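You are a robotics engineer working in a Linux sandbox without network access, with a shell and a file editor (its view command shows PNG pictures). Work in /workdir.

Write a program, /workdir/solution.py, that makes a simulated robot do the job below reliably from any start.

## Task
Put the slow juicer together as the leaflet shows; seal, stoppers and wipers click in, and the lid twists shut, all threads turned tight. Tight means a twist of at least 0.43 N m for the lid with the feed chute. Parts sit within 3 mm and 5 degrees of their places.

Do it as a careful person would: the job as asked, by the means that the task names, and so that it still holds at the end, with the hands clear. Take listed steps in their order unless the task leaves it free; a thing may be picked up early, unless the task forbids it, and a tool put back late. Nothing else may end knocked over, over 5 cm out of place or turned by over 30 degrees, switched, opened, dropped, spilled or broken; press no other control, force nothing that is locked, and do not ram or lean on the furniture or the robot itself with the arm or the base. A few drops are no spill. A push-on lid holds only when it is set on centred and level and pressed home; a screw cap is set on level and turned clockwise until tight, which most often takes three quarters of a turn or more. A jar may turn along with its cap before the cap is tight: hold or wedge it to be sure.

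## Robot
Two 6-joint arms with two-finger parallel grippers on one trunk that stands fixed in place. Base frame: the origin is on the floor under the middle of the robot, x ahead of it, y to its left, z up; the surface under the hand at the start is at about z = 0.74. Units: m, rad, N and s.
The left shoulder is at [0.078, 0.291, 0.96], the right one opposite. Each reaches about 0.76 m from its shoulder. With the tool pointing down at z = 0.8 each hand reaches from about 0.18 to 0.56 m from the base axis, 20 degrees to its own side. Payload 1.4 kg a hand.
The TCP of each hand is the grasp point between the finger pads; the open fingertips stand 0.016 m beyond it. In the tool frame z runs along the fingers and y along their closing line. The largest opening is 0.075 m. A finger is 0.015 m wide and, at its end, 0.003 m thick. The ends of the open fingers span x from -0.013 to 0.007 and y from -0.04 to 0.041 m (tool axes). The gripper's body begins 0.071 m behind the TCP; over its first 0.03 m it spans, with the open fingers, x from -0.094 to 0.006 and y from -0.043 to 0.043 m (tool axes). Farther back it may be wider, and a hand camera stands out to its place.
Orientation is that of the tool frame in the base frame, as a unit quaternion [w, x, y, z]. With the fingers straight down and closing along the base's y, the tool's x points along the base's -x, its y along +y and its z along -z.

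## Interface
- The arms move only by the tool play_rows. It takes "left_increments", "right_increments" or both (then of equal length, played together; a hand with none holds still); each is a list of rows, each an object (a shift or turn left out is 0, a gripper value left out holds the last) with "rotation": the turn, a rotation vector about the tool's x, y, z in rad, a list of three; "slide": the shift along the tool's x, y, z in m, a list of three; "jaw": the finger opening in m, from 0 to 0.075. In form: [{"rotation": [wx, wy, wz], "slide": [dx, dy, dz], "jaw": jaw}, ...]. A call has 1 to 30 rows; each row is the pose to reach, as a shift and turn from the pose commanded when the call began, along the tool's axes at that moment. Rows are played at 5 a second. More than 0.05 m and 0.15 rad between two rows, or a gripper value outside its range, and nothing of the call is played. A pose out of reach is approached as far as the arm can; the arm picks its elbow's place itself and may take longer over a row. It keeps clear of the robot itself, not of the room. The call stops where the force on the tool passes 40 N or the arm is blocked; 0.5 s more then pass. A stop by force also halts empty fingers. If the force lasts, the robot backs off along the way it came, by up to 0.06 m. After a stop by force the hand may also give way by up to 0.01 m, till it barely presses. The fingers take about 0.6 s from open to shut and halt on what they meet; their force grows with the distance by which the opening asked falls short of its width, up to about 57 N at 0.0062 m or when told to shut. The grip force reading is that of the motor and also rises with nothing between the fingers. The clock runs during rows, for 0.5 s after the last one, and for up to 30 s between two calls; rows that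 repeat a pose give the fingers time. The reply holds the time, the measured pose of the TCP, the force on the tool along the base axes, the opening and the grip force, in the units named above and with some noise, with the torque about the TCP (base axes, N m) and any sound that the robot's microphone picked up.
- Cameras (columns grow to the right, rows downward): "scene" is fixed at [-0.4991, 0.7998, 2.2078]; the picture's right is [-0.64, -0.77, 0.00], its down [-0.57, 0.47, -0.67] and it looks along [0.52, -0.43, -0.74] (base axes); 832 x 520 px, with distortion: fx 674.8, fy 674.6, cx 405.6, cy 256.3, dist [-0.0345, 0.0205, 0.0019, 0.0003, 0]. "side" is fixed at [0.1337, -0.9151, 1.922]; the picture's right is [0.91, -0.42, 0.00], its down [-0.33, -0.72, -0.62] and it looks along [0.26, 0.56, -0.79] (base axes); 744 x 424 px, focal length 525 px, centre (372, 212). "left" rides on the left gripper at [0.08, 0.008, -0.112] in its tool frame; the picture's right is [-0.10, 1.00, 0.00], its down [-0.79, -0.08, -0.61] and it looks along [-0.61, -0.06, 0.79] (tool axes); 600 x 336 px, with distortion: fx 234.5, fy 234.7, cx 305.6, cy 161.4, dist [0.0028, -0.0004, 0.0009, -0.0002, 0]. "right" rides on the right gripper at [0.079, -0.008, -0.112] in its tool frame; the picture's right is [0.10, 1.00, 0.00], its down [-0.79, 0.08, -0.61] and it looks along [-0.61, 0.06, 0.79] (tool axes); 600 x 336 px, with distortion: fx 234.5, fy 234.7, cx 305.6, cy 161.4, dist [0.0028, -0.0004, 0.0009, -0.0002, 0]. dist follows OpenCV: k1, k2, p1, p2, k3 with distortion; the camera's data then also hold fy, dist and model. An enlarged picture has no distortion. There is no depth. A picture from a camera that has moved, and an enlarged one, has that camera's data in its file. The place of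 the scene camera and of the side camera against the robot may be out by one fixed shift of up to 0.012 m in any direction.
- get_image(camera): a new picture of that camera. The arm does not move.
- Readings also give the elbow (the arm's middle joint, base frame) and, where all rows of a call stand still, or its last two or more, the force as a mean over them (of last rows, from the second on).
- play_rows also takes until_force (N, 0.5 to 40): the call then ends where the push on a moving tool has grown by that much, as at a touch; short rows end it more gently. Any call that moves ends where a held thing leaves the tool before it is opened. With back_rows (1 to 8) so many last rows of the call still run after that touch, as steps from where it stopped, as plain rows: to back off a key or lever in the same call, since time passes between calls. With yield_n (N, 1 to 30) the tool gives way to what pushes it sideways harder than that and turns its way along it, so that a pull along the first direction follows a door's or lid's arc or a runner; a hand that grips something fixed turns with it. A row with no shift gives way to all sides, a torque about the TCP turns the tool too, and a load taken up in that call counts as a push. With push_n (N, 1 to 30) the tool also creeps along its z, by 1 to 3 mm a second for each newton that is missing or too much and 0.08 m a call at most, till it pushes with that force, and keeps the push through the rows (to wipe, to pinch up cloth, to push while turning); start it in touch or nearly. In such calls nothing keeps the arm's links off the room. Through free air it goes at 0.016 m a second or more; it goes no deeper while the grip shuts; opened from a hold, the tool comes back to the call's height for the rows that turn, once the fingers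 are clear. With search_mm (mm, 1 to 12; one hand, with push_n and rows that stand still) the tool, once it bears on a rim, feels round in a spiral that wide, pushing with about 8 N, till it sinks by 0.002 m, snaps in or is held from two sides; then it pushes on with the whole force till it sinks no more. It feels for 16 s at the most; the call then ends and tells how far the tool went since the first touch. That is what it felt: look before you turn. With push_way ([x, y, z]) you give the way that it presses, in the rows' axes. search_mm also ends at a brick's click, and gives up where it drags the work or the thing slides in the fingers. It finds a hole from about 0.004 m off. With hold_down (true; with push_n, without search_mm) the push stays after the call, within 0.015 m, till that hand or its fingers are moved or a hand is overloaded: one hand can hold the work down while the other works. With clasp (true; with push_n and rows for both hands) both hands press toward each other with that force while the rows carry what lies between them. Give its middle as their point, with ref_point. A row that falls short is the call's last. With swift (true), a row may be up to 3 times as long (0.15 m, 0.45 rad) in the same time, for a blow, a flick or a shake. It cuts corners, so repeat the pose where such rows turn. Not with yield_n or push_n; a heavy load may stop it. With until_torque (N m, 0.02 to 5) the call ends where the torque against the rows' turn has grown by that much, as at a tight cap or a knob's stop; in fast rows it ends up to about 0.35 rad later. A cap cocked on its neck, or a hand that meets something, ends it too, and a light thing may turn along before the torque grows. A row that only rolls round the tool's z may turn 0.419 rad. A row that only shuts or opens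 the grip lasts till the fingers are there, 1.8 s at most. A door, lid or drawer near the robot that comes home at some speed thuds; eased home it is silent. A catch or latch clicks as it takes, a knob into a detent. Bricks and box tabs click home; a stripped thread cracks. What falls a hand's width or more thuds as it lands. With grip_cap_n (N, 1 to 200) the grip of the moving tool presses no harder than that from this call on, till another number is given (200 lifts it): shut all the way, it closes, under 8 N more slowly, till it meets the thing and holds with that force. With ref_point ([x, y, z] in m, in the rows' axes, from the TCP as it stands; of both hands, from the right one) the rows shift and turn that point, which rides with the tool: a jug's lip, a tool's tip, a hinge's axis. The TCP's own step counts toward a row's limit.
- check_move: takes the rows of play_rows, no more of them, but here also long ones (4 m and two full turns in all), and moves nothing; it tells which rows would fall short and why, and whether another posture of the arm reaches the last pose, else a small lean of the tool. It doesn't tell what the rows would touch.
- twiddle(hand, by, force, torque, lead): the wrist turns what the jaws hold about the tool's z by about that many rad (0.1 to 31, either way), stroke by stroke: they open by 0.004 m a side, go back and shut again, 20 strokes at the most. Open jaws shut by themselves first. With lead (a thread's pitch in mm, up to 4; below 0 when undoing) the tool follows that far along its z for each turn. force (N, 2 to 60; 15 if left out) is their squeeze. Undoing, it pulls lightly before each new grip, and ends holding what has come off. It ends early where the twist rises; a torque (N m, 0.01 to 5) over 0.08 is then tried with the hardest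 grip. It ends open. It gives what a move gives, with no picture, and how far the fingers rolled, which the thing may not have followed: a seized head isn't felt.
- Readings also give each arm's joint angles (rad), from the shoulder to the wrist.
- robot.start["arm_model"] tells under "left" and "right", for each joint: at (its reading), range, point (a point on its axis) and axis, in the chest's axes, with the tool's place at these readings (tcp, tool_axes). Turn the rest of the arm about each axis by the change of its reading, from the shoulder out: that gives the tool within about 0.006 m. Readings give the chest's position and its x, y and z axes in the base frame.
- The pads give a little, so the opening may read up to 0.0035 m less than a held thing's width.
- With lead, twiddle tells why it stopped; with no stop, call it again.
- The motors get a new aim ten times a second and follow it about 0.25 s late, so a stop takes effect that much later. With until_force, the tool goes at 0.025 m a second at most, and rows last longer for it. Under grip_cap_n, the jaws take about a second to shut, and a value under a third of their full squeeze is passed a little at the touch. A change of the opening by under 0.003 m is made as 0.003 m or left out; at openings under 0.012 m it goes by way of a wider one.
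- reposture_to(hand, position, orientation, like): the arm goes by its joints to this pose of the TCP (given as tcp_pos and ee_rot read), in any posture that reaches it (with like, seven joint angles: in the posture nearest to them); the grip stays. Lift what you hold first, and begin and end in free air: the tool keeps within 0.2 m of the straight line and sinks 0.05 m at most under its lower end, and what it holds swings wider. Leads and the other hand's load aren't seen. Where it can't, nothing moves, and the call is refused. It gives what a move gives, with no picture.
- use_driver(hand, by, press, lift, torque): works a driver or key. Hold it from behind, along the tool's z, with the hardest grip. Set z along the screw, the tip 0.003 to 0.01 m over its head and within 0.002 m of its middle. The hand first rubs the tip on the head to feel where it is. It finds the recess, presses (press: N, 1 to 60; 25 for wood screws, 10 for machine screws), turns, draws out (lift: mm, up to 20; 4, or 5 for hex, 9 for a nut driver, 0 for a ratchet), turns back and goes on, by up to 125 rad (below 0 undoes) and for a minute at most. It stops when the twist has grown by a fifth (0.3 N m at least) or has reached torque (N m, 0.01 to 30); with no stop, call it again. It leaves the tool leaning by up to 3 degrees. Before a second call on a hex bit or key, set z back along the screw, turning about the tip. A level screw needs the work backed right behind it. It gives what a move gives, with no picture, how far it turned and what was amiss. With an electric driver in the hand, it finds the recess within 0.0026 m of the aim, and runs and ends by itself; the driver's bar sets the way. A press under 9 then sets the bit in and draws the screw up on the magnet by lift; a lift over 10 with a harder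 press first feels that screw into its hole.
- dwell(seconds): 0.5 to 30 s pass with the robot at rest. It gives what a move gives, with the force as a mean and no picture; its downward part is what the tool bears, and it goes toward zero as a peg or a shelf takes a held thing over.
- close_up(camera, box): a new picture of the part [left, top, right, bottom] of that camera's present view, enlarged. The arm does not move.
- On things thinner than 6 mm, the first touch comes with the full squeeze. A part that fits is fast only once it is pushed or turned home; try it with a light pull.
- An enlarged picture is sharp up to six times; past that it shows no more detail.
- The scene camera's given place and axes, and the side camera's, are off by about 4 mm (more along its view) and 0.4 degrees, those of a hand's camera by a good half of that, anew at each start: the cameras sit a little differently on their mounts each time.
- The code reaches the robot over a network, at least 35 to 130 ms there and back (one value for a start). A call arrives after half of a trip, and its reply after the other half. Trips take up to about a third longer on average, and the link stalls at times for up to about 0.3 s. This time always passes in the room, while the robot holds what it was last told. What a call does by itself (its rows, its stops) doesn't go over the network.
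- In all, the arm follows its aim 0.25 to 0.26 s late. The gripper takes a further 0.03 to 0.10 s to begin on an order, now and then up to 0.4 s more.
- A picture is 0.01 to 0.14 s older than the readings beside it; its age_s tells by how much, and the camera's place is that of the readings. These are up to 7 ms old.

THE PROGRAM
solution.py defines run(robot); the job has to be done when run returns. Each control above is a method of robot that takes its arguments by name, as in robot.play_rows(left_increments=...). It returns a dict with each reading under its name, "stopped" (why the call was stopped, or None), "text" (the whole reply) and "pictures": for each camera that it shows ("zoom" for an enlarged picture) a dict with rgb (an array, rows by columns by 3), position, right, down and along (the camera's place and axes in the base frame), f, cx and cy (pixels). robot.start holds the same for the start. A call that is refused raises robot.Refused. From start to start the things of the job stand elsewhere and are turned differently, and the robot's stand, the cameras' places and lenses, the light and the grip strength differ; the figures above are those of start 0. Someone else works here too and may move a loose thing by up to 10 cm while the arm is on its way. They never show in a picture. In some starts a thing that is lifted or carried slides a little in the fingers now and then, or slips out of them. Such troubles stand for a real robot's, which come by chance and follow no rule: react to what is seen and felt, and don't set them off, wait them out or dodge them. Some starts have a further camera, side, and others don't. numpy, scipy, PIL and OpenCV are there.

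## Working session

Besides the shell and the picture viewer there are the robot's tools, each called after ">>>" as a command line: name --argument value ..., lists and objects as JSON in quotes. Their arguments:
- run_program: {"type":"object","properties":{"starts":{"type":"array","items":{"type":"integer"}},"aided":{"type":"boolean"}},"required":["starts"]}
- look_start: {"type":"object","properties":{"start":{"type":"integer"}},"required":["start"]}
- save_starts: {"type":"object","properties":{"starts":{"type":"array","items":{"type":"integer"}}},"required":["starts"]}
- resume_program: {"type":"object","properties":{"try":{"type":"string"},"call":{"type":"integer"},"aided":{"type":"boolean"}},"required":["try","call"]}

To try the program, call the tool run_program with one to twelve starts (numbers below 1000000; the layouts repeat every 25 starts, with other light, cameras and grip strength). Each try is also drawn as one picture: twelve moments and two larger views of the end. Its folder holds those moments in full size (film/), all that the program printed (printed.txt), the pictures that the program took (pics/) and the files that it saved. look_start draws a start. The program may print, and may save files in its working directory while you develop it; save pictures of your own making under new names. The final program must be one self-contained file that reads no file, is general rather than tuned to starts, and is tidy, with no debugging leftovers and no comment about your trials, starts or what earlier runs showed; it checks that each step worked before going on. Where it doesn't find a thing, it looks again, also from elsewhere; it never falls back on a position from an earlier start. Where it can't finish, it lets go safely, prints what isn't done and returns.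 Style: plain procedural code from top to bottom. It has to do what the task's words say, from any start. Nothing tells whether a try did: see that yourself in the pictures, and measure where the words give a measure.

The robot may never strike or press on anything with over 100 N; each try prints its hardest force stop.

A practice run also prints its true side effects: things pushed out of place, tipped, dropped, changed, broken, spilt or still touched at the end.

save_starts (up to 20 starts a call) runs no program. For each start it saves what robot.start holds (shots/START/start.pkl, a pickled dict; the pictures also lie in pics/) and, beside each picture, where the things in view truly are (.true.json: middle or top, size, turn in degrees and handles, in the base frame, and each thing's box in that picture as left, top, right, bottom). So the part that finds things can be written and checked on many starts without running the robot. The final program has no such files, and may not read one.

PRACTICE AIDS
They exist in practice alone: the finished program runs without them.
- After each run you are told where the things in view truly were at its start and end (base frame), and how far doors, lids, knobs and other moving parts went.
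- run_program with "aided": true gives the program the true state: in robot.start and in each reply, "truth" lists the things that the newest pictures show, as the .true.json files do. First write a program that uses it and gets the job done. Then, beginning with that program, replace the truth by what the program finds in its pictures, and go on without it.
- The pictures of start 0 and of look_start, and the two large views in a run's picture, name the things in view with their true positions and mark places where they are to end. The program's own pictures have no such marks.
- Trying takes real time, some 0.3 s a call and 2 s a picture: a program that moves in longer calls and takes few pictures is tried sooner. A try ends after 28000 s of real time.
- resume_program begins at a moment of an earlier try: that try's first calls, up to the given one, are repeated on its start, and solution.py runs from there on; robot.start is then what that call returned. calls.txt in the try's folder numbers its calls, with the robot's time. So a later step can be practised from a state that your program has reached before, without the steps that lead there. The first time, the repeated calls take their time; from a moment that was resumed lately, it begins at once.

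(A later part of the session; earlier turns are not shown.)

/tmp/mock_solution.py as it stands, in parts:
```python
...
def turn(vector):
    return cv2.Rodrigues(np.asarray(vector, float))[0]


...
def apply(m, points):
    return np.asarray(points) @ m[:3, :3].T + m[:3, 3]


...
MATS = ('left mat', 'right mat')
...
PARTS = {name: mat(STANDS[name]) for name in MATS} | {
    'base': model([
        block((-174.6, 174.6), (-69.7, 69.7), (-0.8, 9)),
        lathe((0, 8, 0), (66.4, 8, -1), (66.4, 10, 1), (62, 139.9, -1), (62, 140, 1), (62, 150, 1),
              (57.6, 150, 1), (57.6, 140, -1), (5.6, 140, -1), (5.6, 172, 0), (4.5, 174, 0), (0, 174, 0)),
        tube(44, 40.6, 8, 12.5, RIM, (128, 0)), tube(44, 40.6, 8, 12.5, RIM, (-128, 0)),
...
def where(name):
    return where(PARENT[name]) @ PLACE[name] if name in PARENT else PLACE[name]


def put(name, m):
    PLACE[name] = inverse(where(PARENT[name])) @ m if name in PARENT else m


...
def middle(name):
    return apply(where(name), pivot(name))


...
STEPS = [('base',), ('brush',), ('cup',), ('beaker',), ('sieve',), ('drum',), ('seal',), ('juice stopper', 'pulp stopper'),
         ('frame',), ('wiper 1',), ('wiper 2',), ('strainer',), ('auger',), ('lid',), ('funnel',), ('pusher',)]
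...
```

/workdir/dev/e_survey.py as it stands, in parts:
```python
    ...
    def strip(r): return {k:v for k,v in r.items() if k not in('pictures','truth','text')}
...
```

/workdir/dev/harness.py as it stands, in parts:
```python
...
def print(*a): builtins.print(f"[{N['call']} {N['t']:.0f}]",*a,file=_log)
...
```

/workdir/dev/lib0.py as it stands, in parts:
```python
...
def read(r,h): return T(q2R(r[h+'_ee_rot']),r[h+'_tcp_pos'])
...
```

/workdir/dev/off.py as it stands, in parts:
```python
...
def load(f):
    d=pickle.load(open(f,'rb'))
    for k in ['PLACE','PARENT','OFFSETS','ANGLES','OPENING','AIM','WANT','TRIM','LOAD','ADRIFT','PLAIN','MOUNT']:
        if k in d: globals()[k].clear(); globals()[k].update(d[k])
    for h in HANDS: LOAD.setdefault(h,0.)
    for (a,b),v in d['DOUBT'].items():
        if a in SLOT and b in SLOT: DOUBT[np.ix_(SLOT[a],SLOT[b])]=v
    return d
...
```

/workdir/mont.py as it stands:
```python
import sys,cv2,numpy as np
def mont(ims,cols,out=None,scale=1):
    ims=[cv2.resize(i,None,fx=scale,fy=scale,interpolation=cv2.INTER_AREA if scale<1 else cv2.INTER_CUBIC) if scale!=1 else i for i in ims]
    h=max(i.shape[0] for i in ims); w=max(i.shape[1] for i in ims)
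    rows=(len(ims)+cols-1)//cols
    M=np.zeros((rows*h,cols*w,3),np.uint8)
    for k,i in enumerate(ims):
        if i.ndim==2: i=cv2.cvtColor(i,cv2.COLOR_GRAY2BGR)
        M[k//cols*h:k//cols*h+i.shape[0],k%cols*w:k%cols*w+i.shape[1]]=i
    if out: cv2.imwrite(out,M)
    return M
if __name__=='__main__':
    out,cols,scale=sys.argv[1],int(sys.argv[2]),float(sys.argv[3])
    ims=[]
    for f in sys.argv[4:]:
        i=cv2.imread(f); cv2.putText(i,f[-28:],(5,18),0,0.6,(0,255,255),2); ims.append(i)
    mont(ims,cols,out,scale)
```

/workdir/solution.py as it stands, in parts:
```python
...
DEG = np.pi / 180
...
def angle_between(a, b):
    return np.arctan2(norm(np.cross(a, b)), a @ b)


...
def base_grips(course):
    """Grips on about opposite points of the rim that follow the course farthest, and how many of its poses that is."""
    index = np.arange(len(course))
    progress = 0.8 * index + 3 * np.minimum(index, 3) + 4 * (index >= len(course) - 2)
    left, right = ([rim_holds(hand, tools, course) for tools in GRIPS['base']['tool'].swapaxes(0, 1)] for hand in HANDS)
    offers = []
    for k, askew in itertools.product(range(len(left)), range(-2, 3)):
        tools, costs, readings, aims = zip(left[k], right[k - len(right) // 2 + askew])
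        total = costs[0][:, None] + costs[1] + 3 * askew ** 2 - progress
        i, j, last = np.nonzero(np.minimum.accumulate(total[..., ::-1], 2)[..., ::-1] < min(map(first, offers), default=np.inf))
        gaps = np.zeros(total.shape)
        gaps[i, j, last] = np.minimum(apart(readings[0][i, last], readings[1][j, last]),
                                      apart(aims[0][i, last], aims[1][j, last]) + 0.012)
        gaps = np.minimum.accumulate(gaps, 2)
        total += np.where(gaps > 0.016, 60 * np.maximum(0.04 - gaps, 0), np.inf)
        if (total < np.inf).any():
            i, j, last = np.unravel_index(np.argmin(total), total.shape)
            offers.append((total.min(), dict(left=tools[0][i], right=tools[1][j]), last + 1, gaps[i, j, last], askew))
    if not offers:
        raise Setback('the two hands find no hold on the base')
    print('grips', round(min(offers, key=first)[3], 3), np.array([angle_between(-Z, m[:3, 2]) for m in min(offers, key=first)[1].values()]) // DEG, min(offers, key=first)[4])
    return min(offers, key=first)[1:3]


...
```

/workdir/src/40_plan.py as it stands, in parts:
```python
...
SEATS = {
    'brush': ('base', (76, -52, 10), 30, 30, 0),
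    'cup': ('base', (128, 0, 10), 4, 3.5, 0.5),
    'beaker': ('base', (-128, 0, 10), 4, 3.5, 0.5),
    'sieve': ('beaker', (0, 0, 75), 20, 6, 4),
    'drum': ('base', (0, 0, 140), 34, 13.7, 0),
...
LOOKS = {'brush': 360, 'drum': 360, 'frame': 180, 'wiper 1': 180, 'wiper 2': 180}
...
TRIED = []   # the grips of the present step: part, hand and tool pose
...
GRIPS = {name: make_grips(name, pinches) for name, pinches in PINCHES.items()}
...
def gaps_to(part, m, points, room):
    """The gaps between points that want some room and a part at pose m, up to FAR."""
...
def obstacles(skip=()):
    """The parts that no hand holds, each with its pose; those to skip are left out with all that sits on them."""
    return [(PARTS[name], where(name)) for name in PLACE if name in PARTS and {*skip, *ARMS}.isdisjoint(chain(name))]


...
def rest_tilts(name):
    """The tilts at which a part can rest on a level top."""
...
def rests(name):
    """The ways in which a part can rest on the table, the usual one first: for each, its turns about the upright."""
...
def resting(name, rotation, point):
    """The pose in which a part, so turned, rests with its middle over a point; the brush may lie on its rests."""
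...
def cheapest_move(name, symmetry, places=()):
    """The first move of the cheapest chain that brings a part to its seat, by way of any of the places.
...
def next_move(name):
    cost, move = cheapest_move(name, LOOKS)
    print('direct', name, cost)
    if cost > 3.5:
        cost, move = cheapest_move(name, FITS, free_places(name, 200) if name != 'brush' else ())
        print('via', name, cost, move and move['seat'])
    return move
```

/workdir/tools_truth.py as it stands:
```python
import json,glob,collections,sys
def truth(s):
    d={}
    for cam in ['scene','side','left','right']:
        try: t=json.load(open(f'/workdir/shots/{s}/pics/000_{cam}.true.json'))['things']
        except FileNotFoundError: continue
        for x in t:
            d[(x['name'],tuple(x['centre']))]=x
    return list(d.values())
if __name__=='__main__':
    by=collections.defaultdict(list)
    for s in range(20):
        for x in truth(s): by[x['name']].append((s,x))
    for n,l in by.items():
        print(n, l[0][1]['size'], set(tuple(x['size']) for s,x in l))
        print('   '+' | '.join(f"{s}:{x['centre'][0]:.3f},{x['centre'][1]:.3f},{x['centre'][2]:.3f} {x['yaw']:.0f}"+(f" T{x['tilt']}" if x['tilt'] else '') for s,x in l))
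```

```bash
cd /workdir && cat src/70_seat.py src/75_press.py src/80_twist.py src/90_run.py
```

```text
# ---------------------------------------------------------------- setting a part in its place

RISE = {'seal': 1.5, 'juice stopper': 1.5, 'pulp stopper': 1.5, 'wiper 1': 1.5, 'wiper 2': 1.5, 'lid': 4}


def on_seat(name):
    return inverse(seat_of(name)) @ where(name)


def height_of(name):
    """How far the highest point of a part's foot is above its seat."""
    points = PARTS[name]['skin']
    return apply(on_seat(name), points[points[:, 2] < 0.5 * MM])[:, 2].max()


def over_seat(name, yaw, height, aside=0.0):
    """The pose of the hand that holds a part at some height above its seat."""
    return shifted(seat_of(name) @ standing(height * Z, yaw), aside) @ inverse(PLACE[name])


def watch(hand, name, tools):
    """Bring a hand's camera to where it sees a seat from another side than the working hand at these poses."""
    worker = other(hand)
    top, gate, _ = way_in(name)
    points = apply(seat_of(name), np.vstack([thin_out(PARTS[name]['skin'], 0.015) + height * Z for height in (gate, top)]))
    ray = unit(apply(tools[0], PLACE[worker + ' camera'][:3, 3]) - points.mean(0))
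    if not aim_camera(hand, points, ray, [angles_for(worker, tool) for tool in tools]):
        go_home(hand)


def look_in(name, cameras, jolt=None):
    """Measure a part together with what it goes on."""
    parent = SEATS[name][0]
    mouth = apply(seat_of(name), way_in(name)[1] * Z)
    points = np.vstack([apply(where(name), PARTS[name]['skin']), near(parent, mouth, 0.04), mouth])
    return look([name, parent], cameras, points, jolt)


def best_yaw(hand, name):
    """The turn in its seat to which the hand can best bring the held part; rather that of the leaflet."""
    top, _, low = way_in(name)
    yaws = np.arange(0, 360, FITS.get(name, 10))
    tools = np.array([over_seat(name, yaw * DEG, low) for yaw in yaws])
    ways = np.concatenate([along(tools, way_out(tools), [0, 0.05]), along(tools, Z, [top + 0.012 - low])], -3)
    costs = effort(hand, ways, 0.03) + 1.5 * (yaws % LOOKS.get(name, 10) > 0)
    for k in np.flatnonzero(costs < np.inf):
        costs[k] += crowding(hand, tools[k], OPENING[hand] + 4 * MM, obstacles(), -1.5 * MM)
    if costs.min() == np.inf:
        raise Setback(f'the {name} cannot be brought to its place in this grip')
    return yaws[np.argmin(costs)] * DEG


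def lower(hand, name, yaw, aside, heights, forces):
    """Lead the held part through some heights over its seat, shaking so that an edge can slip in. Gives its height."""
    way = angles_for(hand, np.array([over_seat(name, yaw, height, aside) for height in heights]))
    if not follow({hand: list(way)}, tremble=0.7, down=forces):
        raise Setback(f'the {name} met something')
    print('  peck', forces[-1], (aside / MM)[:2], 'h', round(height_of(name) / MM, 1), 'off', on_seat(name)[:2, 3] / MM, 'rot', turn_of(on_seat(name) @ standing(None, -yaw)) / DEG)
    return height_of(name)


def sink(hand, name, yaw, aside):
    """Follow a part that has entered its way in, never pushing far ahead of it. Gives the height that it reaches."""
    _, gate, low = way_in(name)
    height, stalls = height_of(name), 0
    while height >= low + 1.5 * MM and stalls < 2:
        before, end = height, max(height - np.clip(gate - height, 3 * MM, 14 * MM), low)
        heights = [*np.linspace(before, end, int((before - end) / (4 * MM)) + 2), end, end]
        height = lower(hand, name, yaw, aside, heights, [1.5 + 2 * stalls])
        stalls = stalls + 1 if height > before - MM else 0
    return height


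def insert(hand, name):
    """Bring the held part into its seat, so far that it can be let go."""
    def measure_grip(cameras):
        if missing(look_in(name, cameras, slide_in(hand))) or OPENING[hand] < EMPTY:
            raise Setback(f'the {name} has slipped in the fingers')

    top, gate, low = way_in(name)
    yaw, cameras = best_yaw(hand, name), eyes(hand) + eyes(other(hand))
    travel(hand, over_seat(name, yaw, top + 0.012))
    watch(other(hand), name, [over_seat(name, yaw, height) for height in (gate, low, top + 0.03)])
    check_table([other(hand)], ['base'])
    loosen(name, 0.5, 1)
    measure_grip(cameras + fixed_cameras())
    drift, ledge = np.zeros(3), gate
    for k in range(30):
        if k % 4 == 0:
            if k:
                loosen(SEATS[name][0], (0.4, 0.4, 0), (0, 0, 2 if 'wiper' in name else 0.2))
            for _ in range(2):
                settle({hand: over_seat(name, yaw, ledge + 3 * MM)})
                loosen(name, 0.15, 0.3)
                measure_grip(cameras)
                print('  gate h', round(height_of(name) / MM, 1), 'off', on_seat(name)[:2, 3] / MM, 'rot', turn_of(on_seat(name) @ standing(None, -yaw)) / DEG, 'sd', unsure(name, SEATS[name][0]) / MM)
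                if norm(on_seat(name)[:2, 3]) < 1.2 * MM:
                    break
        spot = 0.35 * MM * np.sqrt(max(k - 1, 0)) * flat(2.4 * k)
        aside = spot - drift
        heights = ledge + np.array([3, 3, 3, 1, -1, -1, -1, -1, -1, -1]) * MM
        height = lower(hand, name, yaw, aside, heights, [0] * 5 + [0.7, 1.4, 2])
        drift = drift + 0.5 * ((where(name) - seat_of(name))[:3, 3] - spot) * [1, 1, 0]
        if height < ledge - 1.5 * MM:
            height = sink(hand, name, yaw, aside)
        if height < low + 1.5 * MM:
            return
        if height < ledge - 5 * MM:
            ledge = height
    raise Setback(f'the {name} does not go in')


def seated(name, rise):
    """Whether a part is taken to be in its seat, or by no more than rise above it."""
    m, slim = on_seat(name), 1.4 if 'wiper' in name else 1
    return norm(m[:2, 3]) < 3.5 * MM * slim and -8 * MM < m[2, 3] < 3 * MM + rise and m[2, 2] > np.cos(4.5 * DEG * slim)


def take_as_seated(name, height=0.0, give=0.4):
    """Take a part to stand upright in its seat, or some height above it, give or take some mm."""
    yaw = heading(on_seat(name)[:3, 0])
    yaw -= wrap(yaw, np.pi) * ('wiper' in name)
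    assume(name, seat_of(name) @ standing(height * Z, yaw), (0.5, 0.5, give), (0.5, 0.5, 1.5))


def check_seat(name, rise):
    """See that a part sits in its place, in doubt also from elsewhere. If it doesn't, it counts as loose again."""
    points, m = apply(seat_of(name), thin_out(PARTS[name]['skin'], 0.015)), PLACE[name]
    for hand in (None, *HANDS):
        if hand:
            aim_camera(hand, points, unit(where(hand + ' camera')[:3, 3] - points.mean(0)), skip=[name])
        PLACE[name] = m
        take_as_seated(name, np.clip(on_seat(name)[2, 3], 0, rise), 2)
        loosen(name, (0.7, 0.7, 0), 1.2 * ('wiper' not in name))
        support = look_in(name, eyes('left') + eyes('right') + fixed_cameras() * bool(hand), (4, 6))
        print('SET', name, on_seat(name)[:3, 3] / MM, round(angle_between(Z, on_seat(name)[:3, 2]) / DEG, 1), support, seated(name, rise))
        if not missing(support) and seated(name, rise):
            return take_as_seated(name, np.clip(on_seat(name)[2, 3], 0, 2 * rise), 0.4 + 0.3 * (rise > 0))
    attach(name, None)
    raise Setback(f'the {name} does not sit in its place')


def fetch(name):
    """Get a part into a hand that can bring it to its seat, if need be by way of other places."""
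    for _ in range(4):
        move = next_move(name)
        if not move:
            make_room(name)
            continue
        print('PART', name, move['hand'], 'seat', move['seat'], 'tilts', np.array([angle_between(-Z, (m @ move['grip'])[:3, 2]) // DEG for m in (where(name), move['goal'])]), move['goal'][:3, 3], move['goal'][:3, 2])
        pick(move['hand'], name, move['grip'], move['width'])
        if move['seat']:
            return
        set_down(move['hand'], name, move['goal'])
    raise Setback(f'no grip brings the {name} to its place')


def set_in(name):
    """Set a part in its place; what has to be pressed or twisted home stays a little above it."""
    rise = RISE.get(name, 0) * MM
    if name not in PARENT:
        fetch(name)
    hand = PARENT[name]
    if hand in HANDS:
        insert(hand, name)
        let_go(hand)
        attach(name, SEATS[name][0])
    check_seat(name, rise)
    go_home(*sorted(HANDS, key=lambda each: each != hand))

# ---------------------------------------------------------------- clicking parts home

HARDEST = 32


def touches_on(name, hand):
    """The best ways for a hand to press on a part: their costs, poses in the part's frame, and hardest aims."""
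    touches = TOUCHES[name]
    tools = shifted(where(name), -on_seat(name)[2, 3] * Z) @ touches['tool']
    q = angles_for(hand, tools)
    aims = aim_for(hand, q, HARDEST)
    costs = effort(hand, along(tools, Z, [-0.005, 0.04])) + 4 * (touches['tilt'][:, None] - 5 * DEG) ** 2 + 0.1 * q[..., 5] ** 2
    costs[~touches['valid'] | (slack(aims) < 0.03) | (trunk_room(hand, aims) < 0)] = np.inf
    best = np.unravel_index(np.argsort(costs, None)[:60], costs.shape)
    room = clearance(tools[best], touches['width'][0], obstacles([name]))
    return costs[best] + np.maximum(1.5 - room / MM, 0) ** 2, touches['tool'][best], aims[best]


def plan_press(names):
    """For each hand that is to press: its part, and its pose in that part's frame."""
    names = sorted(names, key=lambda name: -middle(name)[1])
    costs, tools, aims = zip(touches_on(names[0], 'left'), touches_on(names[-1], 'right'))
    if len(names) == 2:
        total = costs[0][:, None] + costs[1] + 200 * np.maximum(0.02 - apart(aims[0][:, None], aims[1]), 0)
        chosen = enumerate(np.unravel_index(np.argmin(total), total.shape))
    else:
        total = np.array(costs)
        chosen = [np.unravel_index(np.argmin(total), total.shape)]
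    if total.min() > 12:
        raise Setback(f'no hand can press on the {names[0]}')
    return {HANDS[side]: (names[-side], tools[side][k]) for side, k in chosen}


def snaps():
    return ' '.join(HEARD).count('snap')


def press(jobs, tremble):
    """Press on parts, harder and harder, till they click; jobs give each hand's part and its pose in that part's frame."""
    def goals(height):
        return {hand: shifted(where(name) @ touch, height * Z) for hand, (name, touch) in jobs.items()}

    def push(hands, low, high):
        forces = np.r_[np.linspace(low, high, int(abs(high - low) / 2.5) + 2), high, high]
        if not follow({hand: [spots[hand]] * len(forces) for hand in hands}, down=forces, tremble=tremble):
            raise Setback('the press was stopped')
        print('  push', high, {h: (off_target(h, goals(0)[h]) / MM, LINE['reply'][h + '_ft_force']) for h in hands})

    set_jaws({hand: TOUCHES[name]['width'][0] for hand, (name, _) in jobs.items()}, grip_cap_n=200)
    for hand, goal in goals(0.03).items():
        travel(hand, goal)
    for _ in range(4):
        settle(goals(5 * MM))
        for hand, (name, _) in jobs.items():
            look_in(name, eyes(hand) + eyes(other(hand)) * (len(jobs) == 1))
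        if max(norm(off_target(hand, m)[:2]) for hand, m in goals(0).items()) < 1.8 * MM:
            break
    glide(goals(0), 0.002, tremble=0.7)
    spots, force = {hand: WANT[hand] for hand in jobs}, 4
    push(jobs, 0, force)
    while snaps() < len(jobs) and force < HARDEST:
        for hand in jobs:
            push([hand], force, force + 4)
        force += 4
    push(jobs, force, 3)
    withdraw(list(jobs), 0.03)


def click_in(names):
    """Press one part home, or two that balance each other."""
    for tremble in (0, 0.5):
        jobs = plan_press(names)
        print('CLICK', {h: (n, (where(n) @ t)[:3, 2]) for h, (n, t) in jobs.items()})
        if len(jobs) == 1:
            (hand, (name, touch)), = jobs.items()
            watch(other(hand), name, [shifted(where(name) @ touch, height * Z) for height in (0, 0.04, -0.06)])
        press(jobs, tremble)
        for name in names:
            check_seat(name, MM)
        go_home(*sorted(HANDS, key=lambda hand: hand not in jobs))
        if snaps() >= len(names):
            break
    if snaps() < len(names) and max(on_seat(name)[2, 3] for name in names) > 0.8 * MM:
        raise Setback(f'the {names[0]} does not click in')
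    for name in names:
        take_as_seated(name)

# ---------------------------------------------------------------- twisting the lid shut

TWIST = 0.8
STEP = 5 * DEG


def best_stroke():
    """The grip on the lid's chute that can turn it farthest: the hand, its pose in the lid's frame, and the angle."""
    grips, things, m = GRIPS['lid'], obstacles(['lid']), where('lid')
    costs = grip_costs('lid', m, 0.01)
    runs = np.stack([np.roll(costs, k, -1) for k in range(13)], -1)
    scores = np.maximum.accumulate(runs, -1) - 0.2 * np.arange(13)
    for hand, kind, k, count in zip(*np.unravel_index(np.argsort(scores, None)[:200], scores.shape)):
        tools = m @ grips['tool'][kind, k - np.arange(count + 1)]
        if (count > 1 and np.abs(np.diff(angles_for(HANDS[hand], tools), axis=0)).max() < 0.5
                and clearance(tools, WIDEST, things).min() > 5 * MM):
            return HANDS[hand], grips['tool'][kind, k], count * 10 * DEG
    raise Setback('no hand can turn the lid')


def stroke(hand, span):
    """Turn the held lid clockwise by span, in steps too small to strain it. Tells whether it has become tight."""
    start, axis = where(hand), where('lid')[:3, 3]

    def lead(ahead, twist):
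        """Aim ahead of where the lid stands; gives how far it followed."""
        before = -turn_of(where(hand) @ inverse(start))[2]
        goal = shifted(turned(start, -(before + ahead) * Z, axis), (where(hand) - start)[2, 3] * Z)
        if not follow({hand: [angles_for(hand, goal)] * 2}, tremble=0.7, down=[4], twist=twist):
            raise Setback('the hand was stopped at the lid')
        w = np.linalg.solve(jacobian(hand, ANGLES[hand]).T, STIFFNESS * (AIM[hand] - TRIM[hand] - ANGLES[hand]))
        print('  turn', round(-turn_of(where(hand) @ inverse(start))[2] / DEG, 1), 'z', round((where(hand) - start)[2, 3] / MM, 1), 'w', w[[0, 1, 2, 5]], 'M', LINE['reply'][hand + '_moment'][2], twist)
        return -turn_of(where(hand) @ inverse(start))[2] - before

    done, stalls = lead(0, 0), 0
    while done < span - STEP and stalls < 4:
        gain = lead(0, TWIST) if stalls else lead(STEP, 0)
        done += gain
        stalls = stalls + 1 if gain < (0.6 if stalls else 1.5) * DEG else int(stalls > 0 and gain < 2 * DEG)
    lead(0, 0)
    return stalls == 4


def twist_lid():
    hand, grip, span = best_stroke()
    print('STROKE', hand, span / DEG, (where('lid') @ grip)[:3, 2])
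    reach_for('lid', {hand: grip}, 0.065)
    for _ in range(12):
        set_jaws({hand: 0.0}, grip_cap_n=200)
        print('width', OPENING[hand] / MM)
        tight = stroke(hand, span)
        set_jaws({hand: WIDEST})
        loosen('lid', (0.3, 0.3, 1), 0.5)
        look_in('lid', eyes(hand) + fixed_cameras())
        print('LID', tight, on_seat('lid')[:3, 3] / MM, turn_of(on_seat('lid')) / DEG)
        if tight:
            break
        turned_by = -turn_of(where(hand) @ inverse(where('lid') @ grip))[2]
        follow({hand: [angles_for(hand, turned(where('lid') @ grip, -angle * Z, where('lid')[:3, 3]))
                       for angle in np.linspace(turned_by, 0, int(turned_by / 0.07) + 2)]}, tremble=0.5)
        settle({hand: where('lid') @ grip})
    withdraw([hand], 0.05)
    go_home(hand)
    if not tight:
        raise Setback('the lid does not become tight')

# ---------------------------------------------------------------- the job

STEPS = [('base',), ('brush',), ('cup',), ('beaker',), ('sieve',), ('drum',), ('seal',), ('juice stopper', 'pulp stopper'),
         ('frame',), ('wiper 1',), ('wiper 2',), ('strainer',), ('auger',), ('lid',), ('funnel',), ('pusher',)]
ATTEMPTS = 7


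def get_clear():
    """Draw the hands up and away from whatever they are at; a held part comes along."""
    for hand in HANDS:
        WANT[hand], name = ANGLES[hand], held_by(hand)
        if name:
            review_grip(hand)
        if not held_by(hand):
            LOAD[hand] = 0.0
            follow({hand: [WANT[hand]] * 3}, jaws={hand: OPENING[hand] + 6 * MM})
    for hand in HANDS:
        name, things = held_by(hand), obstacles()
        for _ in range(5):
            tool = tool_at(hand, WANT[hand])
            above = shifted(tool, 0.025 * Z) if name else backed_off(tool, 0.025)
            if clearance([tool], OPENING[hand], things, name) > 0.012 or slack(angles_for(hand, above)) < 0.03:
                break
            follow({hand: straight(hand, above, 0.009)}, tremble=0.7)


def do_step(names):
    if names == ('base',):
        return place_base()
    for name in names:
        set_in(name)
    if names[0] in TOUCHES:
        click_in(names)
    if names == ('lid',):
        twist_lid()


def put_all_aside():
    for hand in filter(held_by, HANDS):
        put_aside(hand)


def carry_out(names):
    """Do a step; after a setback, look the table over and try again. Tells whether it is done."""
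    for notes in (HEARD, TRIED, DOUBTED):
        notes.clear()
    for attempt in range(ATTEMPTS):
        try:
            if attempt:
                get_clear()
            if attempt or not MERIT:
                survey()
            if attempt % 2 == 0:
                put_all_aside()
            do_step(names)
            return True
        except Setback as setback:
            print(f'Setback: {setback}.')
    return False


def give_up(steps):
    """Let go safely, and tell what is not done."""
    for action in (get_clear, put_all_aside, lambda: go_home(*HANDS)):
        try:
            action()
        except Setback as setback:
            print(f'Setback: {setback}.')
    print('Not done:', ', '.join(name for names in steps for name in names))


def run(robot):
    begin(robot)
    for hand in HANDS:
        see_fingers(hand)
    for number, names in enumerate(STEPS):
        if not carry_out(names):
            return give_up(STEPS[number:])
    print('The juicer is put together.')
```

```bash
cd /workdir && grep -n "print(\|N\[\|N\.\|'colour'" src/*.py | cut -c1-150 && cat dev/ed.py mk.sh dev/m8.py | head -80
```

```text
src/40_plan.py:352:    print('direct', name, cost)
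src/40_plan.py:355:        print('via', name, cost, move and move['seat'])
src/45_move.py:130:        print('    settle',hand,miss/DEG,(jacobian(hand,ANGLES[hand])[:3]@miss/MM).round(1))
src/50_look.py:27:        PLAIN[camera] = dict(blank_shot(picture, camera), name=name)
src/50_look.py:35:    picture = LINE['robot'].close_up(camera=PLAIN[camera]['name'], box=[float(edge) for edge in box])['pictures']['zoom']
src/50_look.py:44:    plain = PLAIN[camera]
src/50_look.py:87:        print('  jolt', name, round(firm, 2), round(loose, 2), 'JOLTED' * int(loose >= 1.15 * firm))
src/55_find.py:35:        width, height = PLAIN[camera]['size'] / 2
src/55_find.py:190:    result['colour'] = colour
src/55_find.py:210:            print('   guess', name, rank, round(merit, 2), round(found[0]['colour'], 2), middle(name), found[0]['support'])
src/55_find.py:216:        print('flip', name, MERIT[name], np.array([t[0] for t in tries]))
src/55_find.py:223:    print('located', name, round(MERIT[name], 2), round(result['colour'], 2), middle(name) / MM, 'tilt', round(angle_between(Z, whe
src/55_find.py:266:    N['placed'] = N.get('placed', '') + f' {name[:6]}:{merit / MERIT[name]:.2f}' * int(merit < 0.85 * MERIT[name])
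src/55_find.py:278:    print('table', N.pop('placed', ''))
src/55_find.py:298:    print('survey', N.pop('placed', ''), sought)
src/60_hold.py:63:        print('above',miss(0.026)/MM)
src/60_hold.py:68:        print('at',miss(0)/MM)
src/60_hold.py:88:    print('width', width / MM, OPENING[hand] / MM, LINE['reply'][hand + '_gripper_force'])
src/60_hold.py:169:        print('review', np.array([o[0] for o in offers]))
src/65_base.py:83:    print('grips', round(min(offers, key=first)[3], 3), np.array([angle_between(-Z, m[:3, 2]) for m in min(offers, key=first)[1].val
src/65_base.py:103:            print('bear',short/MM,LOAD)
src/65_base.py:122:            print('carry',heights(fine[k:k + 12][-1])/MM,[off_target(h,shifted(fine[k:k + 12][-1],BASE_LIFT*Z)@grips[h])/MM for h i
src/65_base.py:144:        print('stroke',count,len(course),course[count-1][:2,3],heading(course[count-1][:3,0])/DEG)
src/65_base.py:148:        print('base width',OPENING)
src/70_seat.py:59:    print('  peck', forces[-1], (aside / MM)[:2], 'h', round(height_of(name) / MM, 1), 'off', on_seat(name)[:2, 3] / MM, 'rot', turn
src/70_seat.py:97:                print('  gate h', round(height_of(name) / MM, 1), 'off', on_seat(name)[:2, 3] / MM, 'rot', turn_of(on_seat(name) @ s
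src/70_seat.py:137:        print('SET', name, on_seat(name)[:3, 3] / MM, round(angle_between(Z, on_seat(name)[:3, 2]) / DEG, 1), support, seated(name,
src/70_seat.py:151:        print('PART', name, move['hand'], 'seat', move['seat'], 'tilts', np.array([angle_between(-Z, (m @ move['grip'])[:3, 2]) // 
src/75_press.py:48:        print('  push', high, {h: (off_target(h, goals(0)[h]) / MM, LINE['reply'][h + '_ft_force']) for h in hands})
src/75_press.py:74:        print('CLICK', {h: (n, (where(n) @ t)[:3, 2]) for h, (n, t) in jobs.items()})
src/80_twist.py:33:        print('  turn', round(-turn_of(where(hand) @ inverse(start))[2] / DEG, 1), 'z', round((where(hand) - start)[2, 3] / MM, 1),
src/80_twist.py:47:    print('STROKE', hand, span / DEG, (where('lid') @ grip)[:3, 2])
src/80_twist.py:51:        print('width', OPENING[hand] / MM)
src/80_twist.py:56:        print('LID', tight, on_seat('lid')[:3, 3] / MM, turn_of(on_seat('lid')) / DEG)
src/90_run.py:59:            print(f'Setback: {setback}.')
src/90_run.py:69:            print(f'Setback: {setback}.')
src/90_run.py:70:    print('Not done:', ', '.join(name for names in steps for name in names))
src/90_run.py:80:    print('The juicer is put together.')
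def sub(f,a,b,n=1):
    f='/workdir/'+(f if '/' in f else [x for x in __import__('glob').glob('src/'+f+'*',root_dir='/workdir')][0])
    s=open(f).read(); assert s.count(a)>=1,(f,a); s=s.replace(a,b) if n==0 else s.replace(a,b,n); open(f,'w').write(s)
def cut(f,a,b,new):
    f='/workdir/'+(f if '/' in f else [x for x in __import__('glob').glob('src/'+f+'*',root_dir='/workdir')][0])
    s=open(f).read(); i=s.index(a); j=s.index(b,i) if b else len(s); open(f,'w').write(s[:i]+new+s[j:])
#!/bin/sh
# mk.sh seeds... : mock in two processes (layout = seed%25; seed>=25: random offsets and jitter)
cd /workdir; cat src/*.py dev/harness.py dev/m8.py > /tmp/mock_solution.py; echo "$@" | tr ' ' '\n' | xargs -P2 -n4 python3 dev/mock.py > /tmp/m1.txt 2>&1
grep -v "sim.*limit 0" /tmp/m1.txt | cut -c1-150 | uniq -c | head -${LINES_:-40}; echo "runs $(grep -c ' sim ' /tmp/m1.txt), mean sim $(awk '/ sim /{s+=$3;n++}END{print s/n}' /tmp/m1.txt), cpu $(awk '/ sim /{s+=$7;n++}END{print s/n}' /tmp/m1.txt)"
def survey():
    if not MERIT: truth_init(); scramble(); MERIT.update(dict.fromkeys(PARTS,0.7))
def scramble():
    rng=np.random.default_rng(SEED)
    if SEED>=25:
        for h in HANDS:
            OFFSETS[h][:]=rng.normal(size=11).clip(-2.1,2.1)*np.r_[[0.5*DEG]*3,[3*DEG]*3,[3.5*MM]*3,0.7*DEG,0.7*DEG]; track(h,ANGLES[h])
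        def free(n): p=apply(where(n),PARTS[n]['skin']); return all(gaps_to(a,m,p,0*p[:,0]).min()>0.008 for a,m in obstacles([n,*MATS]))
        for n in ['base']+list(rng.choice([x for x in SEATS if x!='brush'],2)):
            m=where(n)
            for _ in range(30):
                put(n,shifted(turned(m,rng.normal()*(0.2 if n=='base' else 0.3)*Z,middle(n)),rng.uniform(-1,1,3)*[1,1,0]*(0.02 if n=='base' else 0.06)))
                if free(n) and (middle(n)[0]<0.61 if n=='base' else middle(n)[0]>min(0.26,m[0,3])): break
                put(n,m)
            if n!='base': put(n,resting(n,where(n)[:3,:3],middle(n)))
    print('offsets',[OFFSETS[h][:6]/DEG for h in HANDS],where('base')[:2,3],heading(where('base')[:3,0])/DEG)
    for h in HANDS: travel(h,resting_pose(h,0.35),False)
    go_home(*HANDS)
def check_table(*a): pass
def allow_jolt(*a): pass
def snaps(): return 2
_place_base=place_base
def place_base():
    WIDTH.update(left=0.004,right=0.004); _place_base(); WIDTH.clear()
@guard
def run(robot):
    begin(robot)
    for names in STEPS:
        if not carry_out(names): give_up([names]); builtins.print('GAVE UP',names); return
        if names[0]==os.environ.get('UNTIL'): return
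def stroke(*a): return True
def review_grip(*a): pass
_si=Setback.__init__
def _init(s,*a): _si(s,*a); N['sb']=N.get('sb',0)+1; dump('fail',f"fail{N['sb']}.pkl"); builtins.print(SEED,*a)
Setback.__init__=_init
ATTEMPTS=3
```

```bash
cd /workdir && cp -r src /tmp/src_042 && python3 - <<'E'
import re,glob
for f in sorted(glob.glob('src/*.py')):
    if '90_' in f: continue
    out=[]
    for l in open(f).read().split('\n'):
        s=l.strip()
        if s.startswith("print(") or s.startswith("N['placed']") or s.startswith("result['colour']") or s.startswith("w = np.linalg.solve"): l+='  #DBG'
        out.append(l)
    open(f,'w').write('\n'.join(out))
from dev.ed import *
sub('65',"last + 1, gaps[i, j, last], askew))","last + 1))")
cut('65',"    print('grips'","    return min(offers","    print('grips', np.array([angle_between(-Z, m[:3, 2]) for m in min(offers, key=first)[1].values()]) // DEG)  #DBG\n")
sub('65',"key=first)[1:3]","key=first)[1:]")
E
cat > build.sh <<'E'
#!/bin/sh
cd /workdir
if [ -n "$1" ]; then cat src/*.py dev/harness.py dev/$1.py > solution.py; else cat src/*.py | grep -v '#DBG' > solution.py; fi
python3 -m py_compile solution.py
E
./build.sh; wc solution.py; grep -n "print(\|N\['" solution.py; python3 -m pyflakes solution.py 2>&1 | head; awk 'length>125' solution.py | wc -l; cat dev/mock.py | head -120
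```

```text
  2588  16248 119999 solution.py
2567:            print(f'Setback: {setback}.')
2577:            print(f'Setback: {setback}.')
2578:    print('Not done:', ', '.join(name for names in steps for name in names))
2588:    print('The juicer is put together.')
python3.13: No module named pyflakes
8
"""python3 dev/mock.py starts...: runs solution.py (dev build) against a perfect kinematic robot, no pictures."""
import sys,os,pickle,time
os.environ['OMP_NUM_THREADS']=os.environ['OPENBLAS_NUM_THREADS']='1'
import numpy as np
for st in sys.argv[1:]:
    d=f'/tmp/mock/000_start{st}'; os.makedirs(d,exist_ok=True); os.chdir(d)
    if os.path.exists('log.txt'): os.remove('log.txt')
    G={'MOCK':True}; seed=int(st); st=str(seed%25); G['SEED']=seed; exec(compile(open(os.environ.get('SOL','/tmp/mock_solution.py')).read(),'solution.py','exec'),G)
    class Rob:
        class Refused(Exception): pass
        def __init__(s):
            s.start=pickle.load(open(f'/workdir/shots/{st}/start.pkl','rb')); s.m={h:G['read_pose'](s.start,h) for h in G['HANDS']}; s.jaw=dict.fromkeys(s.m,0.075); s.t=0; s.calls=0
        def reply(s):
            r={'stopped':None,'t':s.t,'text':''}; s.calls+=1
            for h,m in s.m.items():
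                q=G['joints'](h,m)
                if h in G['LOAD']:
                    for _ in range(3): q=G['joints'](h,m)-(G['aim_for'](h,q)-q-G['TRIM'][h])
                m=G['links'](h,getattr(s,'true',{}).get(h,q))[-1]
                r.update({h+'_tcp_pos':m[:3,3].tolist(),h+'_ee_rot':np.roll(G['Rotation'].from_matrix(m[:3,:3]).as_quat(),1).tolist(),h+'_opening':max(s.jaw[h],G.get('WIDTH',{}).get(h,0)-0.001),h+'_joint angles':[0]*7,h+'_ft_force':[0,0,0],h+'_moment':[0,0,0],h+'_gripper_force':0})
            return r
        def play_rows(s,**k):
            for h in s.m:
                rows=k.get(h+'_increments')
                if not rows: continue
                assert len(rows)<=30; prev=np.eye(4)
                for row in rows:
                    m=G['pose'](G['turn'](row['rotation']),row['slide']); dp=np.linalg.norm(m[:3,3]-prev[:3,3]); da=np.linalg.norm(G['turn_of'](G['inverse'](prev)@m)); prev=m
                    assert dp<=0.05 and da<=0.15,(dp,da)
                    if G['slack'](G['joints'](h,s.m[h]@m))<0: G['print']('  !! LIMIT',h,np.degrees(G['joints'](h,s.m[h]@m)))
                    s.jaw[h]=row.get('jaw',s.jaw[h])
                s.m[h]=s.m[h]@m; n=len(rows)
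            if s.meets({h:G['joints'](h,s.m[h])[None] for h in s.m}): G['print']('  !! LIMIT meet',s.why)
            s.t+=0.2*n+0.6; return s.reply()
        def reposture_to(s,hand,position,orientation,like):
            s.m[hand]=G['pose'](G['Rotation'].from_quat(np.roll(orientation,-1)).as_matrix(),position); s.t+=1; return s.reply()
        def check_move(s,**k):
            s.calls+=1; q={h:np.array([G['joints'](h,s.m[h]@G['pose'](G['turn'](r['rotation']),r['slide'])) for r in k[h+'_increments']]) if h+'_increments' in k else G['joints'](h,s.m[h])[None] for h in s.m}
            return {'text':'would meet'*s.meets(q)}
        def meets(s,q):
            P=dict(G['PARENT'])
            for h in s.m:
                n=G['held_by'](h)
                if n: G['PARENT'].pop(n)
            g=G['apart'](q['left'],q['right']).min(); t=min((G['distance'](G['TRUNK'],c.reshape(-1,3)).reshape(c.shape[:2])-r).min() for c,r in (G['balls'](h,q[h]) for h in q)); G['PARENT'].update(P)
            s.why=(g,t); return int(g<0.002 or t<0.005)
        def dwell(s,seconds): s.t+=seconds; return s.reply()
    def enlarge(camera,box):
        p=G['PLAIN'][camera]; k=p['size'][0]/(box[2]-box[0]); return dict(camera=camera,f=p['f']*k,centre=(p['centre']-box[:2])*k,size=p['size'],robot=G['robot_in_view'](camera))
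    def measure(views,*a,**k):
        out=dict.fromkeys(n for _,n in views); txt=[]
        for sh,n in views:
            c=len(G['edge_points'](sh,n)[0]) if sh else 0
            if c>=12: out[n]=0.7
            txt.append(f"{sh['camera'][:2] if sh else '--'}:{n}:{c}")
        G['DOUBT'][:]*=0.2
        if len(txt)<14: G['print']('  look',' '.join(txt))
        return out
    G['WIDTH']={}; _pick=G['pick']; _lg=G['let_go']; _pk=G['lower']
    def pick(hand,name,grip,width): G['WIDTH'][hand]=width; return _pick(hand,name,grip,width)
    def let_go(hand,*a):
        n=G['held_by'](hand); _lg(hand,*a); G['WIDTH'][hand]=0
        if np.linalg.norm(G['on_seat'](n)[:2,3])<0.015: m=G['on_seat'](n); G['put'](n,G['seat_of'](n)@G['standing'](None,G['heading'](m[:3,0])))
    def peck(hand,name,yaw,aside,hs,f): _pk(hand,name,yaw,aside,hs,f); G['follow']({hand:[G['WANT'][hand]]}); return hs[-1]-0.002
    _play=G['follow']
    def follow(ways,*a,**k):
        r=_play(ways,*a,**k)
        if 'down' in k: G['LINE']['robot'].true={h:w[-1] for h,w in ways.items()}; G['call']('dwell',seconds=0); G['LINE']['robot'].true={}
        return r
    G.update(follow=follow,pick=pick,let_go=let_go,lower=peck)
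    G.update(enlarge=enlarge,measure=measure,checkpoint=lambda tag:G['print']('CHECKPOINT',tag))
    r=Rob(); t=time.time(); G['run'](r); print(seed,'sim',round(r.t),'calls',r.calls,'cpu',round(time.time()-t),'limit',open('log.txt').read().count('LIMIT'))
```

```bash
cd /workdir && cat dev/off.py && ls ck | wc -l && ls ck | sed 's/_.*_/_/' | sort | uniq -c | tail -20 && nproc && python3 - <<'E'
exec(open('/workdir/dev/off.py').read())
for n in SEATS: print_=builtins.print; print_(n,(np.array(rest_tilts(n))/DEG).round(), {k:len(v) for k,v in GRIPS[n].items()}['tilt'], (GRIPS[n]['tilt'].min()/DEG).round(), (GRIPS[n]['tilt'].max()/DEG).round())
E
```

```text
"""exec this: loads src + a checkpoint offline. load(ckfile)"""
import glob,pickle,os,sys,time; sys.path.insert(0,"/workdir")
os.environ['OMP_NUM_THREADS']=os.environ['OPENBLAS_NUM_THREADS']='1'
for f in sorted(glob.glob('/workdir/src/*.py')): exec(open(f).read())
np.set_printoptions(precision=2, suppress=True, linewidth=200)
def load(f):
    d=pickle.load(open(f,'rb'))
    for k in ['PLACE','PARENT','OFFSETS','ANGLES','OPENING','AIM','WANT','TRIM','LOAD','ADRIFT','PLAIN','MOUNT']:
        if k in d: globals()[k].clear(); globals()[k].update(d[k])
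    for h in HANDS: LOAD.setdefault(h,0.)
    for (a,b),v in d['DOUBT'].items():
        if a in SLOT and b in SLOT: DOUBT[np.ix_(SLOT[a],SLOT[b])]=v
    return d
from mont import mont
_s=open('/workdir/dev/env.py').read(); exec(_s[_s.index('NAMES='):])
def view(f):
    """restore the state of a saved look; gives its shots"""
    d=pickle.load(open(f,'rb'))
    for k,v in d['state'].items(): globals()[k].clear(); globals()[k].update(v)
    out=[]
    for s in d['shots']:
        sh=make_shot(dict(rgb=cv2.imdecode(s['jpg'],1)[...,::-1].copy(),f=s['f'],cx=s['centre'][0],cy=s['centre'][1]),s['camera']); sh['names']=s['names']; out.append(sh)
    return out,d['support']
210
      2 1_020.pkl
      3 1_022.pkl
      2 1_026.pkl
      3 1_027.pkl
      7 1_031.pkl
      4 1_032.pkl
      2 1_033.pkl
     17 39_040.pkl
     17 50_035.pkl
     17 53_035.pkl
      1 56_038.pkl
     17 57_036.pkl
      1 58_038.pkl
     10 66_038.pkl
     17 67_038.pkl
     17 68_036.pkl
     17 78_036.pkl
     17 81_040.pkl
     17 82_040.pkl
     17 83_040.pkl
2Traceback (most recent call last):
  File "<stdin>", line 2, in <module>
NameError: name 'builtins' is not defined. Did you forget to import 'builtins'?
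```

```bash
cd /workdir && cat > dev/t_lie.py <<'E'
"""planner-only test: each part dropped in each of its rest poses near the base; is there a way to its seat?"""
import builtins,sys
exec(open('/workdir/dev/off.py').read())
say=builtins.print
def print(*a): pass
cks={}
for f in glob.glob('/workdir/ck/*_04[0].pkl')+glob.glob('/workdir/ck/*_036.pkl'):
    cks[(f.split('/')[-1].split('_')[0],pickle.load(open(f,'rb'))['tag'])]=f
tags=[s[0] for s in STEPS]
names=sys.argv[2:] and [a.replace('_',' ') for a in sys.argv[2:]] or [n for n in SEATS if n!='wiper 2']
count=int(sys.argv[1])
for name in names:
    k=[i for i,s in enumerate(STEPS) if name in s][0]
    for rank,rots in enumerate(rests(name)):
        res=[]; rng=np.random.default_rng(5); t=time.time()
        for i in range(count):
            st=['81','82','83','39','57','68','78'][i%7]; load(cks[(st,tags[k-1])]); TRIED.clear()
            m0=where(name); pts=PARTS[name]['skin']
            for _ in range(200):
                p=middle(name)*0+m0[:3,3]+(where('base')[:3,3]-m0[:3,3])*rng.random()+rng.normal(size=3)*0.05
                m=resting(name,turn(rng.uniform(0,6.3)*Z)@rots[0],p)
                if 0.24<p[0]<0.65 and all(gaps_to(a,b,apply(m,pts),0*pts[:,0]).min()>0.003 for a,b in obstacles([name,*MATS])): break
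            put(name,m); cost,move=cheapest_move(name,LOOKS); how='d'
            if cost>3.5: mv=next_move(name); how='x' if not mv else 'd' if mv['seat'] else 'v'
            res.append(how)
        say(f'{name:14} tilt {np.degrees(np.arccos(rots[0][2,2].clip(-1,1))):4.0f}',''.join(res),round((time.time()-t)/count,1),flush=True)
E
(python3 dev/t_lie.py 10 brush cup beaker sieve drum seal juice_stopper pulp_stopper > /tmp/l1.txt 2>&1 &  python3 dev/t_lie.py 10 frame wiper_1 strainer auger lid funnel pusher > /tmp/l2.txt 2>&1; wait); cat /tmp/l1.txt /tmp/l2.txt
```

```text
Still running in the background as job /tmp/bash_jobs.1000/7ad7f0e41943 (pid 13033).
```

```bash
cd /workdir; cat /tmp/l1.txt /tmp/l2.txt; ps aux | grep t_lie | head
```

```text
brush          tilt   90 xxxxxdxxxd 3.7
brush          tilt   90 xxxxxdxxxd 2.4
brush          tilt   90 xxxxxdxxxd 4.4
brush          tilt   90 ddddxddddx 1.3
cup            tilt    0 dddddddddd 0.1
cup            tilt   90 xxxxxddxxx 1.6
cup            tilt  180 xxxxxxxxxx 2.0
beaker         tilt    0 dddddddddd 0.2
beaker         tilt   90 xxddxdxxxx 1.4
beaker         tilt  180 xxxxxxxxxx 1.8
sieve          tilt    0 dddddddddd 0.6
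sieve          tilt  180 xxxxxxxxxx 2.0
drum           tilt    0 dddvdddddd 0.3
drum           tilt  180 xxxxxxxxxx 2.6
seal           tilt    0 dddddddddd 0.9
seal           tilt   72 xvvvvvvvvv 10.1
seal           tilt  180 xxxxxxxxxx 1.1
juice stopper  tilt    0 dddddddddx 3.2
juice stopper  tilt   66 xdxddddddd 5.9
juice stopper  tilt   90 vdxdvddvdv 9.3
juice stopper  tilt  180 xxxxxxxxxx 2.4
pulp stopper   tilt    0 dddddddvdx 5.7
pulp stopper   tilt   65 dddddddddd 1.2
pulp stopper   tilt   90 vvdvvddvvv 9.5
pulp stopper   tilt  180 xxxxxxxxxx 2.6
frame          tilt    0 dddddddddd 0.7
frame          tilt   90 xdxddxdddv 1.8
frame          tilt  180 xxxxxxxxxx 1.5
wiper 1        tilt    0 vdvdddvddv 1.7
wiper 1        tilt   90 xxxxxxxxxx 1.3
strainer       tilt    0 dddddddddd 0.5
strainer       tilt   78 dddxdddddd 0.6
strainer       tilt  180 xxxxxxxxxx 1.8
auger          tilt    0 dddddddddd 0.0
auger          tilt   78 ddddddvddd 0.6
auger          tilt  112 xdxdxxxxxx 4.5
auger          tilt  149 xxxxxxxxxx 1.6
auger          tilt  180 xxxxxxxxxx 1.5
lid            tilt    0 dddddddddd 0.0
lid            tilt  127 xxdxxxxxxd 2.0
lid            tilt  180 xxxxxxxxxx 1.8
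funnel         tilt    0 dddddddddd 0.5
funnel         tilt   62 dddddddddd 0.5
funnel         tilt  180 xxxxxxxxxx 1.9
pusher         tilt    0 dddddddddd 0.0
pusher         tilt   85 dddddvdddd 0.3
pusher         tilt  180 xxxxxxxxxx 1.4
agent    13258  0.0  0.0   4320  2660 ?        S    18:00   0:00 grep t_lie
```

```bash
cd /workdir && ./build.sh && tail -5 solution.py
```

```text
        see_fingers(hand)
    for number, names in enumerate(STEPS):
        if not carry_out(names):
            return give_up(STEPS[number:])
    print('The juicer is put together.')
```

>>> run_program --starts '[105,111]'

```text
start 105: the program ran to its end; ended at 1559 s after 1712 calls; force stops 0; side effects: none; picture: runs/043_start105/film.png
truly, at the start (base frame, m): juicer motor base middle [0.585, 0.032, 0.827], turned -20.0 degrees; juice beaker middle [0.54, -0.218, 0.795], turned -20.0 degrees; foam sieve middle [0.464, -0.353, 0.762], turned -94.0 degrees; pulp cup middle [0.57, -0.345, 0.8], turned -94.0 degrees; cleaning brush middle [0.404, -0.261, 0.765], turned -4.0 degrees; juicing drum middle [0.715, 0.405, 0.786], turned 105.0 degrees; wiper frame middle [0.53, 0.455, 0.77], turned -90.0 degrees; steel strainer middle [0.531, 0.333, 0.777], turned 0.0 degrees; auger middle [0.566, -0.46, 0.773], turned -150.0 degrees; feed funnel middle [0.699, -0.434, 0.766], turned -94.0 degrees; food pusher middle [0.381, -0.544, 0.762], turned 142.0 degrees; shaft seal middle [0.386, 0.538, 0.757], turned 179.0 degrees; juice stopper middle [0.433, 0.436, 0.761], turned -36.0 degrees; pulp stopper middle [0.484, 0.244, 0.761], turned -53.0 degrees; silicone wiper middle [0.407, 0.31, 0.775], turned -90.0 degrees; silicone wiper middle [0.407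, 0.255, 0.775], turned -90.0 degrees
truly, at the end (base frame, m): juicer motor base middle [0.446, 0.025, 0.827], turned -92.0 degrees; juice beaker middle [0.445, 0.153, 0.797], turned 19.0 degrees; foam sieve middle [0.443, 0.154, 0.839], turned -33.0 degrees; pulp cup middle [0.438, -0.103, 0.802], turned -49.0 degrees; cleaning brush middle [0.388, -0.054, 0.813], turned 81.0 degrees; juicing drum middle [0.449, 0.025, 0.918], turned -93.0 degrees; wiper frame middle [0.443, 0.027, 0.917], turned -96.0 degrees; steel strainer middle [0.442, 0.028, 0.924], turned -43.0 degrees; auger middle [0.444, 0.025, 0.93], turned -98.0 degrees; feed funnel middle [0.442, 0.026, 1.027], turned -43.0 degrees; food pusher middle [0.442, 0.027, 1.011], turned -144.0 degrees; shaft seal middle [0.443, 0.026, 0.893], turned 30.0 degrees; juice stopper middle [0.448, 0.122, 0.927], turned -81.0 degrees; pulp stopper middle [0.438, -0.069, 0.927], turned -14.0 degrees; silicone wiper middle [0.449, 0.08, 0.927], turned -99.0 degrees; silicone wiper middle [0.437, -0.025, 0.927], turned -97.0 degrees
Setback: the pulp stopper is not where it was.
Setback: the pulp stopper is not where it was.
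The juicer is put together.

start 111: the program ran to its end; ended at 1583 s after 1639 calls; force stops 0; side effects: none; picture: runs/043_start111/film.png
truly, at the start (base frame, m): juicer motor base middle [0.554, -0.081, 0.827], turned 165.0 degrees; juice beaker middle [0.478, -0.329, 0.795], turned -157.0 degrees; foam sieve middle [0.401, -0.458, 0.762], turned -87.0 degrees; pulp cup middle [0.505, -0.438, 0.8], turned -87.0 degrees; cleaning brush middle [0.33, -0.374, 0.765], turned 3.0 degrees; juicing drum middle [0.667, 0.251, 0.786], turned -99.0 degrees; wiper frame middle [0.478, 0.351, 0.77], turned -87.0 degrees; steel strainer middle [0.471, 0.152, 0.777], turned 174.0 degrees; auger middle [0.531, -0.542, 0.773], turned -87.0 degrees; feed funnel middle [0.699, -0.499, 0.766], turned -86.0 degrees; food pusher middle [0.371, -0.546, 0.797], turned -121.0 degrees; shaft seal middle [0.371, 0.387, 0.76], turned 90.0 degrees; juice stopper middle [0.443, 0.24, 0.761], turned 176.0 degrees; pulp stopper middle [0.342, 0.244, 0.761], turned 138.0 degrees; silicone wiper middle [0.364, 0.2, 0.775], turned -87.0 degrees; silicone wiper middle [0.367, 0.145, 0.775], turned -87.0 degrees
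truly, at the end (base frame, m): juicer motor base middle [0.398, -0.093, 0.827], turned -90.0 degrees; juice beaker middle [0.394, 0.034, 0.797], turned -109.0 degrees; foam sieve middle [0.394, 0.033, 0.839], turned 6.0 degrees; pulp cup middle [0.393, -0.222, 0.802], turned -13.0 degrees; cleaning brush middle [0.341, -0.173, 0.813], turned 71.0 degrees; juicing drum middle [0.4, -0.093, 0.918], turned -91.0 degrees; wiper frame middle [0.393, -0.092, 0.917], turned -94.0 degrees; steel strainer middle [0.393, -0.092, 0.924], turned 141.0 degrees; auger middle [0.395, -0.093, 0.93], turned -25.0 degrees; feed funnel middle [0.393, -0.093, 1.027], turned -31.0 degrees; food pusher middle [0.393, -0.093, 1.011], turned -55.0 degrees; shaft seal middle [0.394, -0.093, 0.893], turned -42.0 degrees; juice stopper middle [0.396, 0.003, 0.927], turned 122.0 degrees; pulp stopper middle [0.392, -0.189, 0.927], turned 111.0 degrees; silicone wiper middle [0.397, -0.039, 0.927], turned -93.0 degrees; silicone wiper middle [0.389, -0.145, 0.927], turned -95.0 degrees
Setback: the seal did not stay as it was put down.
The juicer is put together.
```

```bash
cd /workdir; cp solution.py old/final_043.py; ls runs/043_start105 | head; grep -c . runs/043_start105/calls.txt; head -3 runs/043_start105/calls.txt | cut -c1-300; ls runs/043_start105/pics | wc -l; df -h /workdir | tail -1
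```

```text
calls.txt
film
film.png
pics
printed.txt
solution.py
1712
1 0.8 s reposture_to
2 1.6 s reposture_to
3 1.7 s close_up
1924
/dev/vda        252G  9.6G   72G  12% /
```

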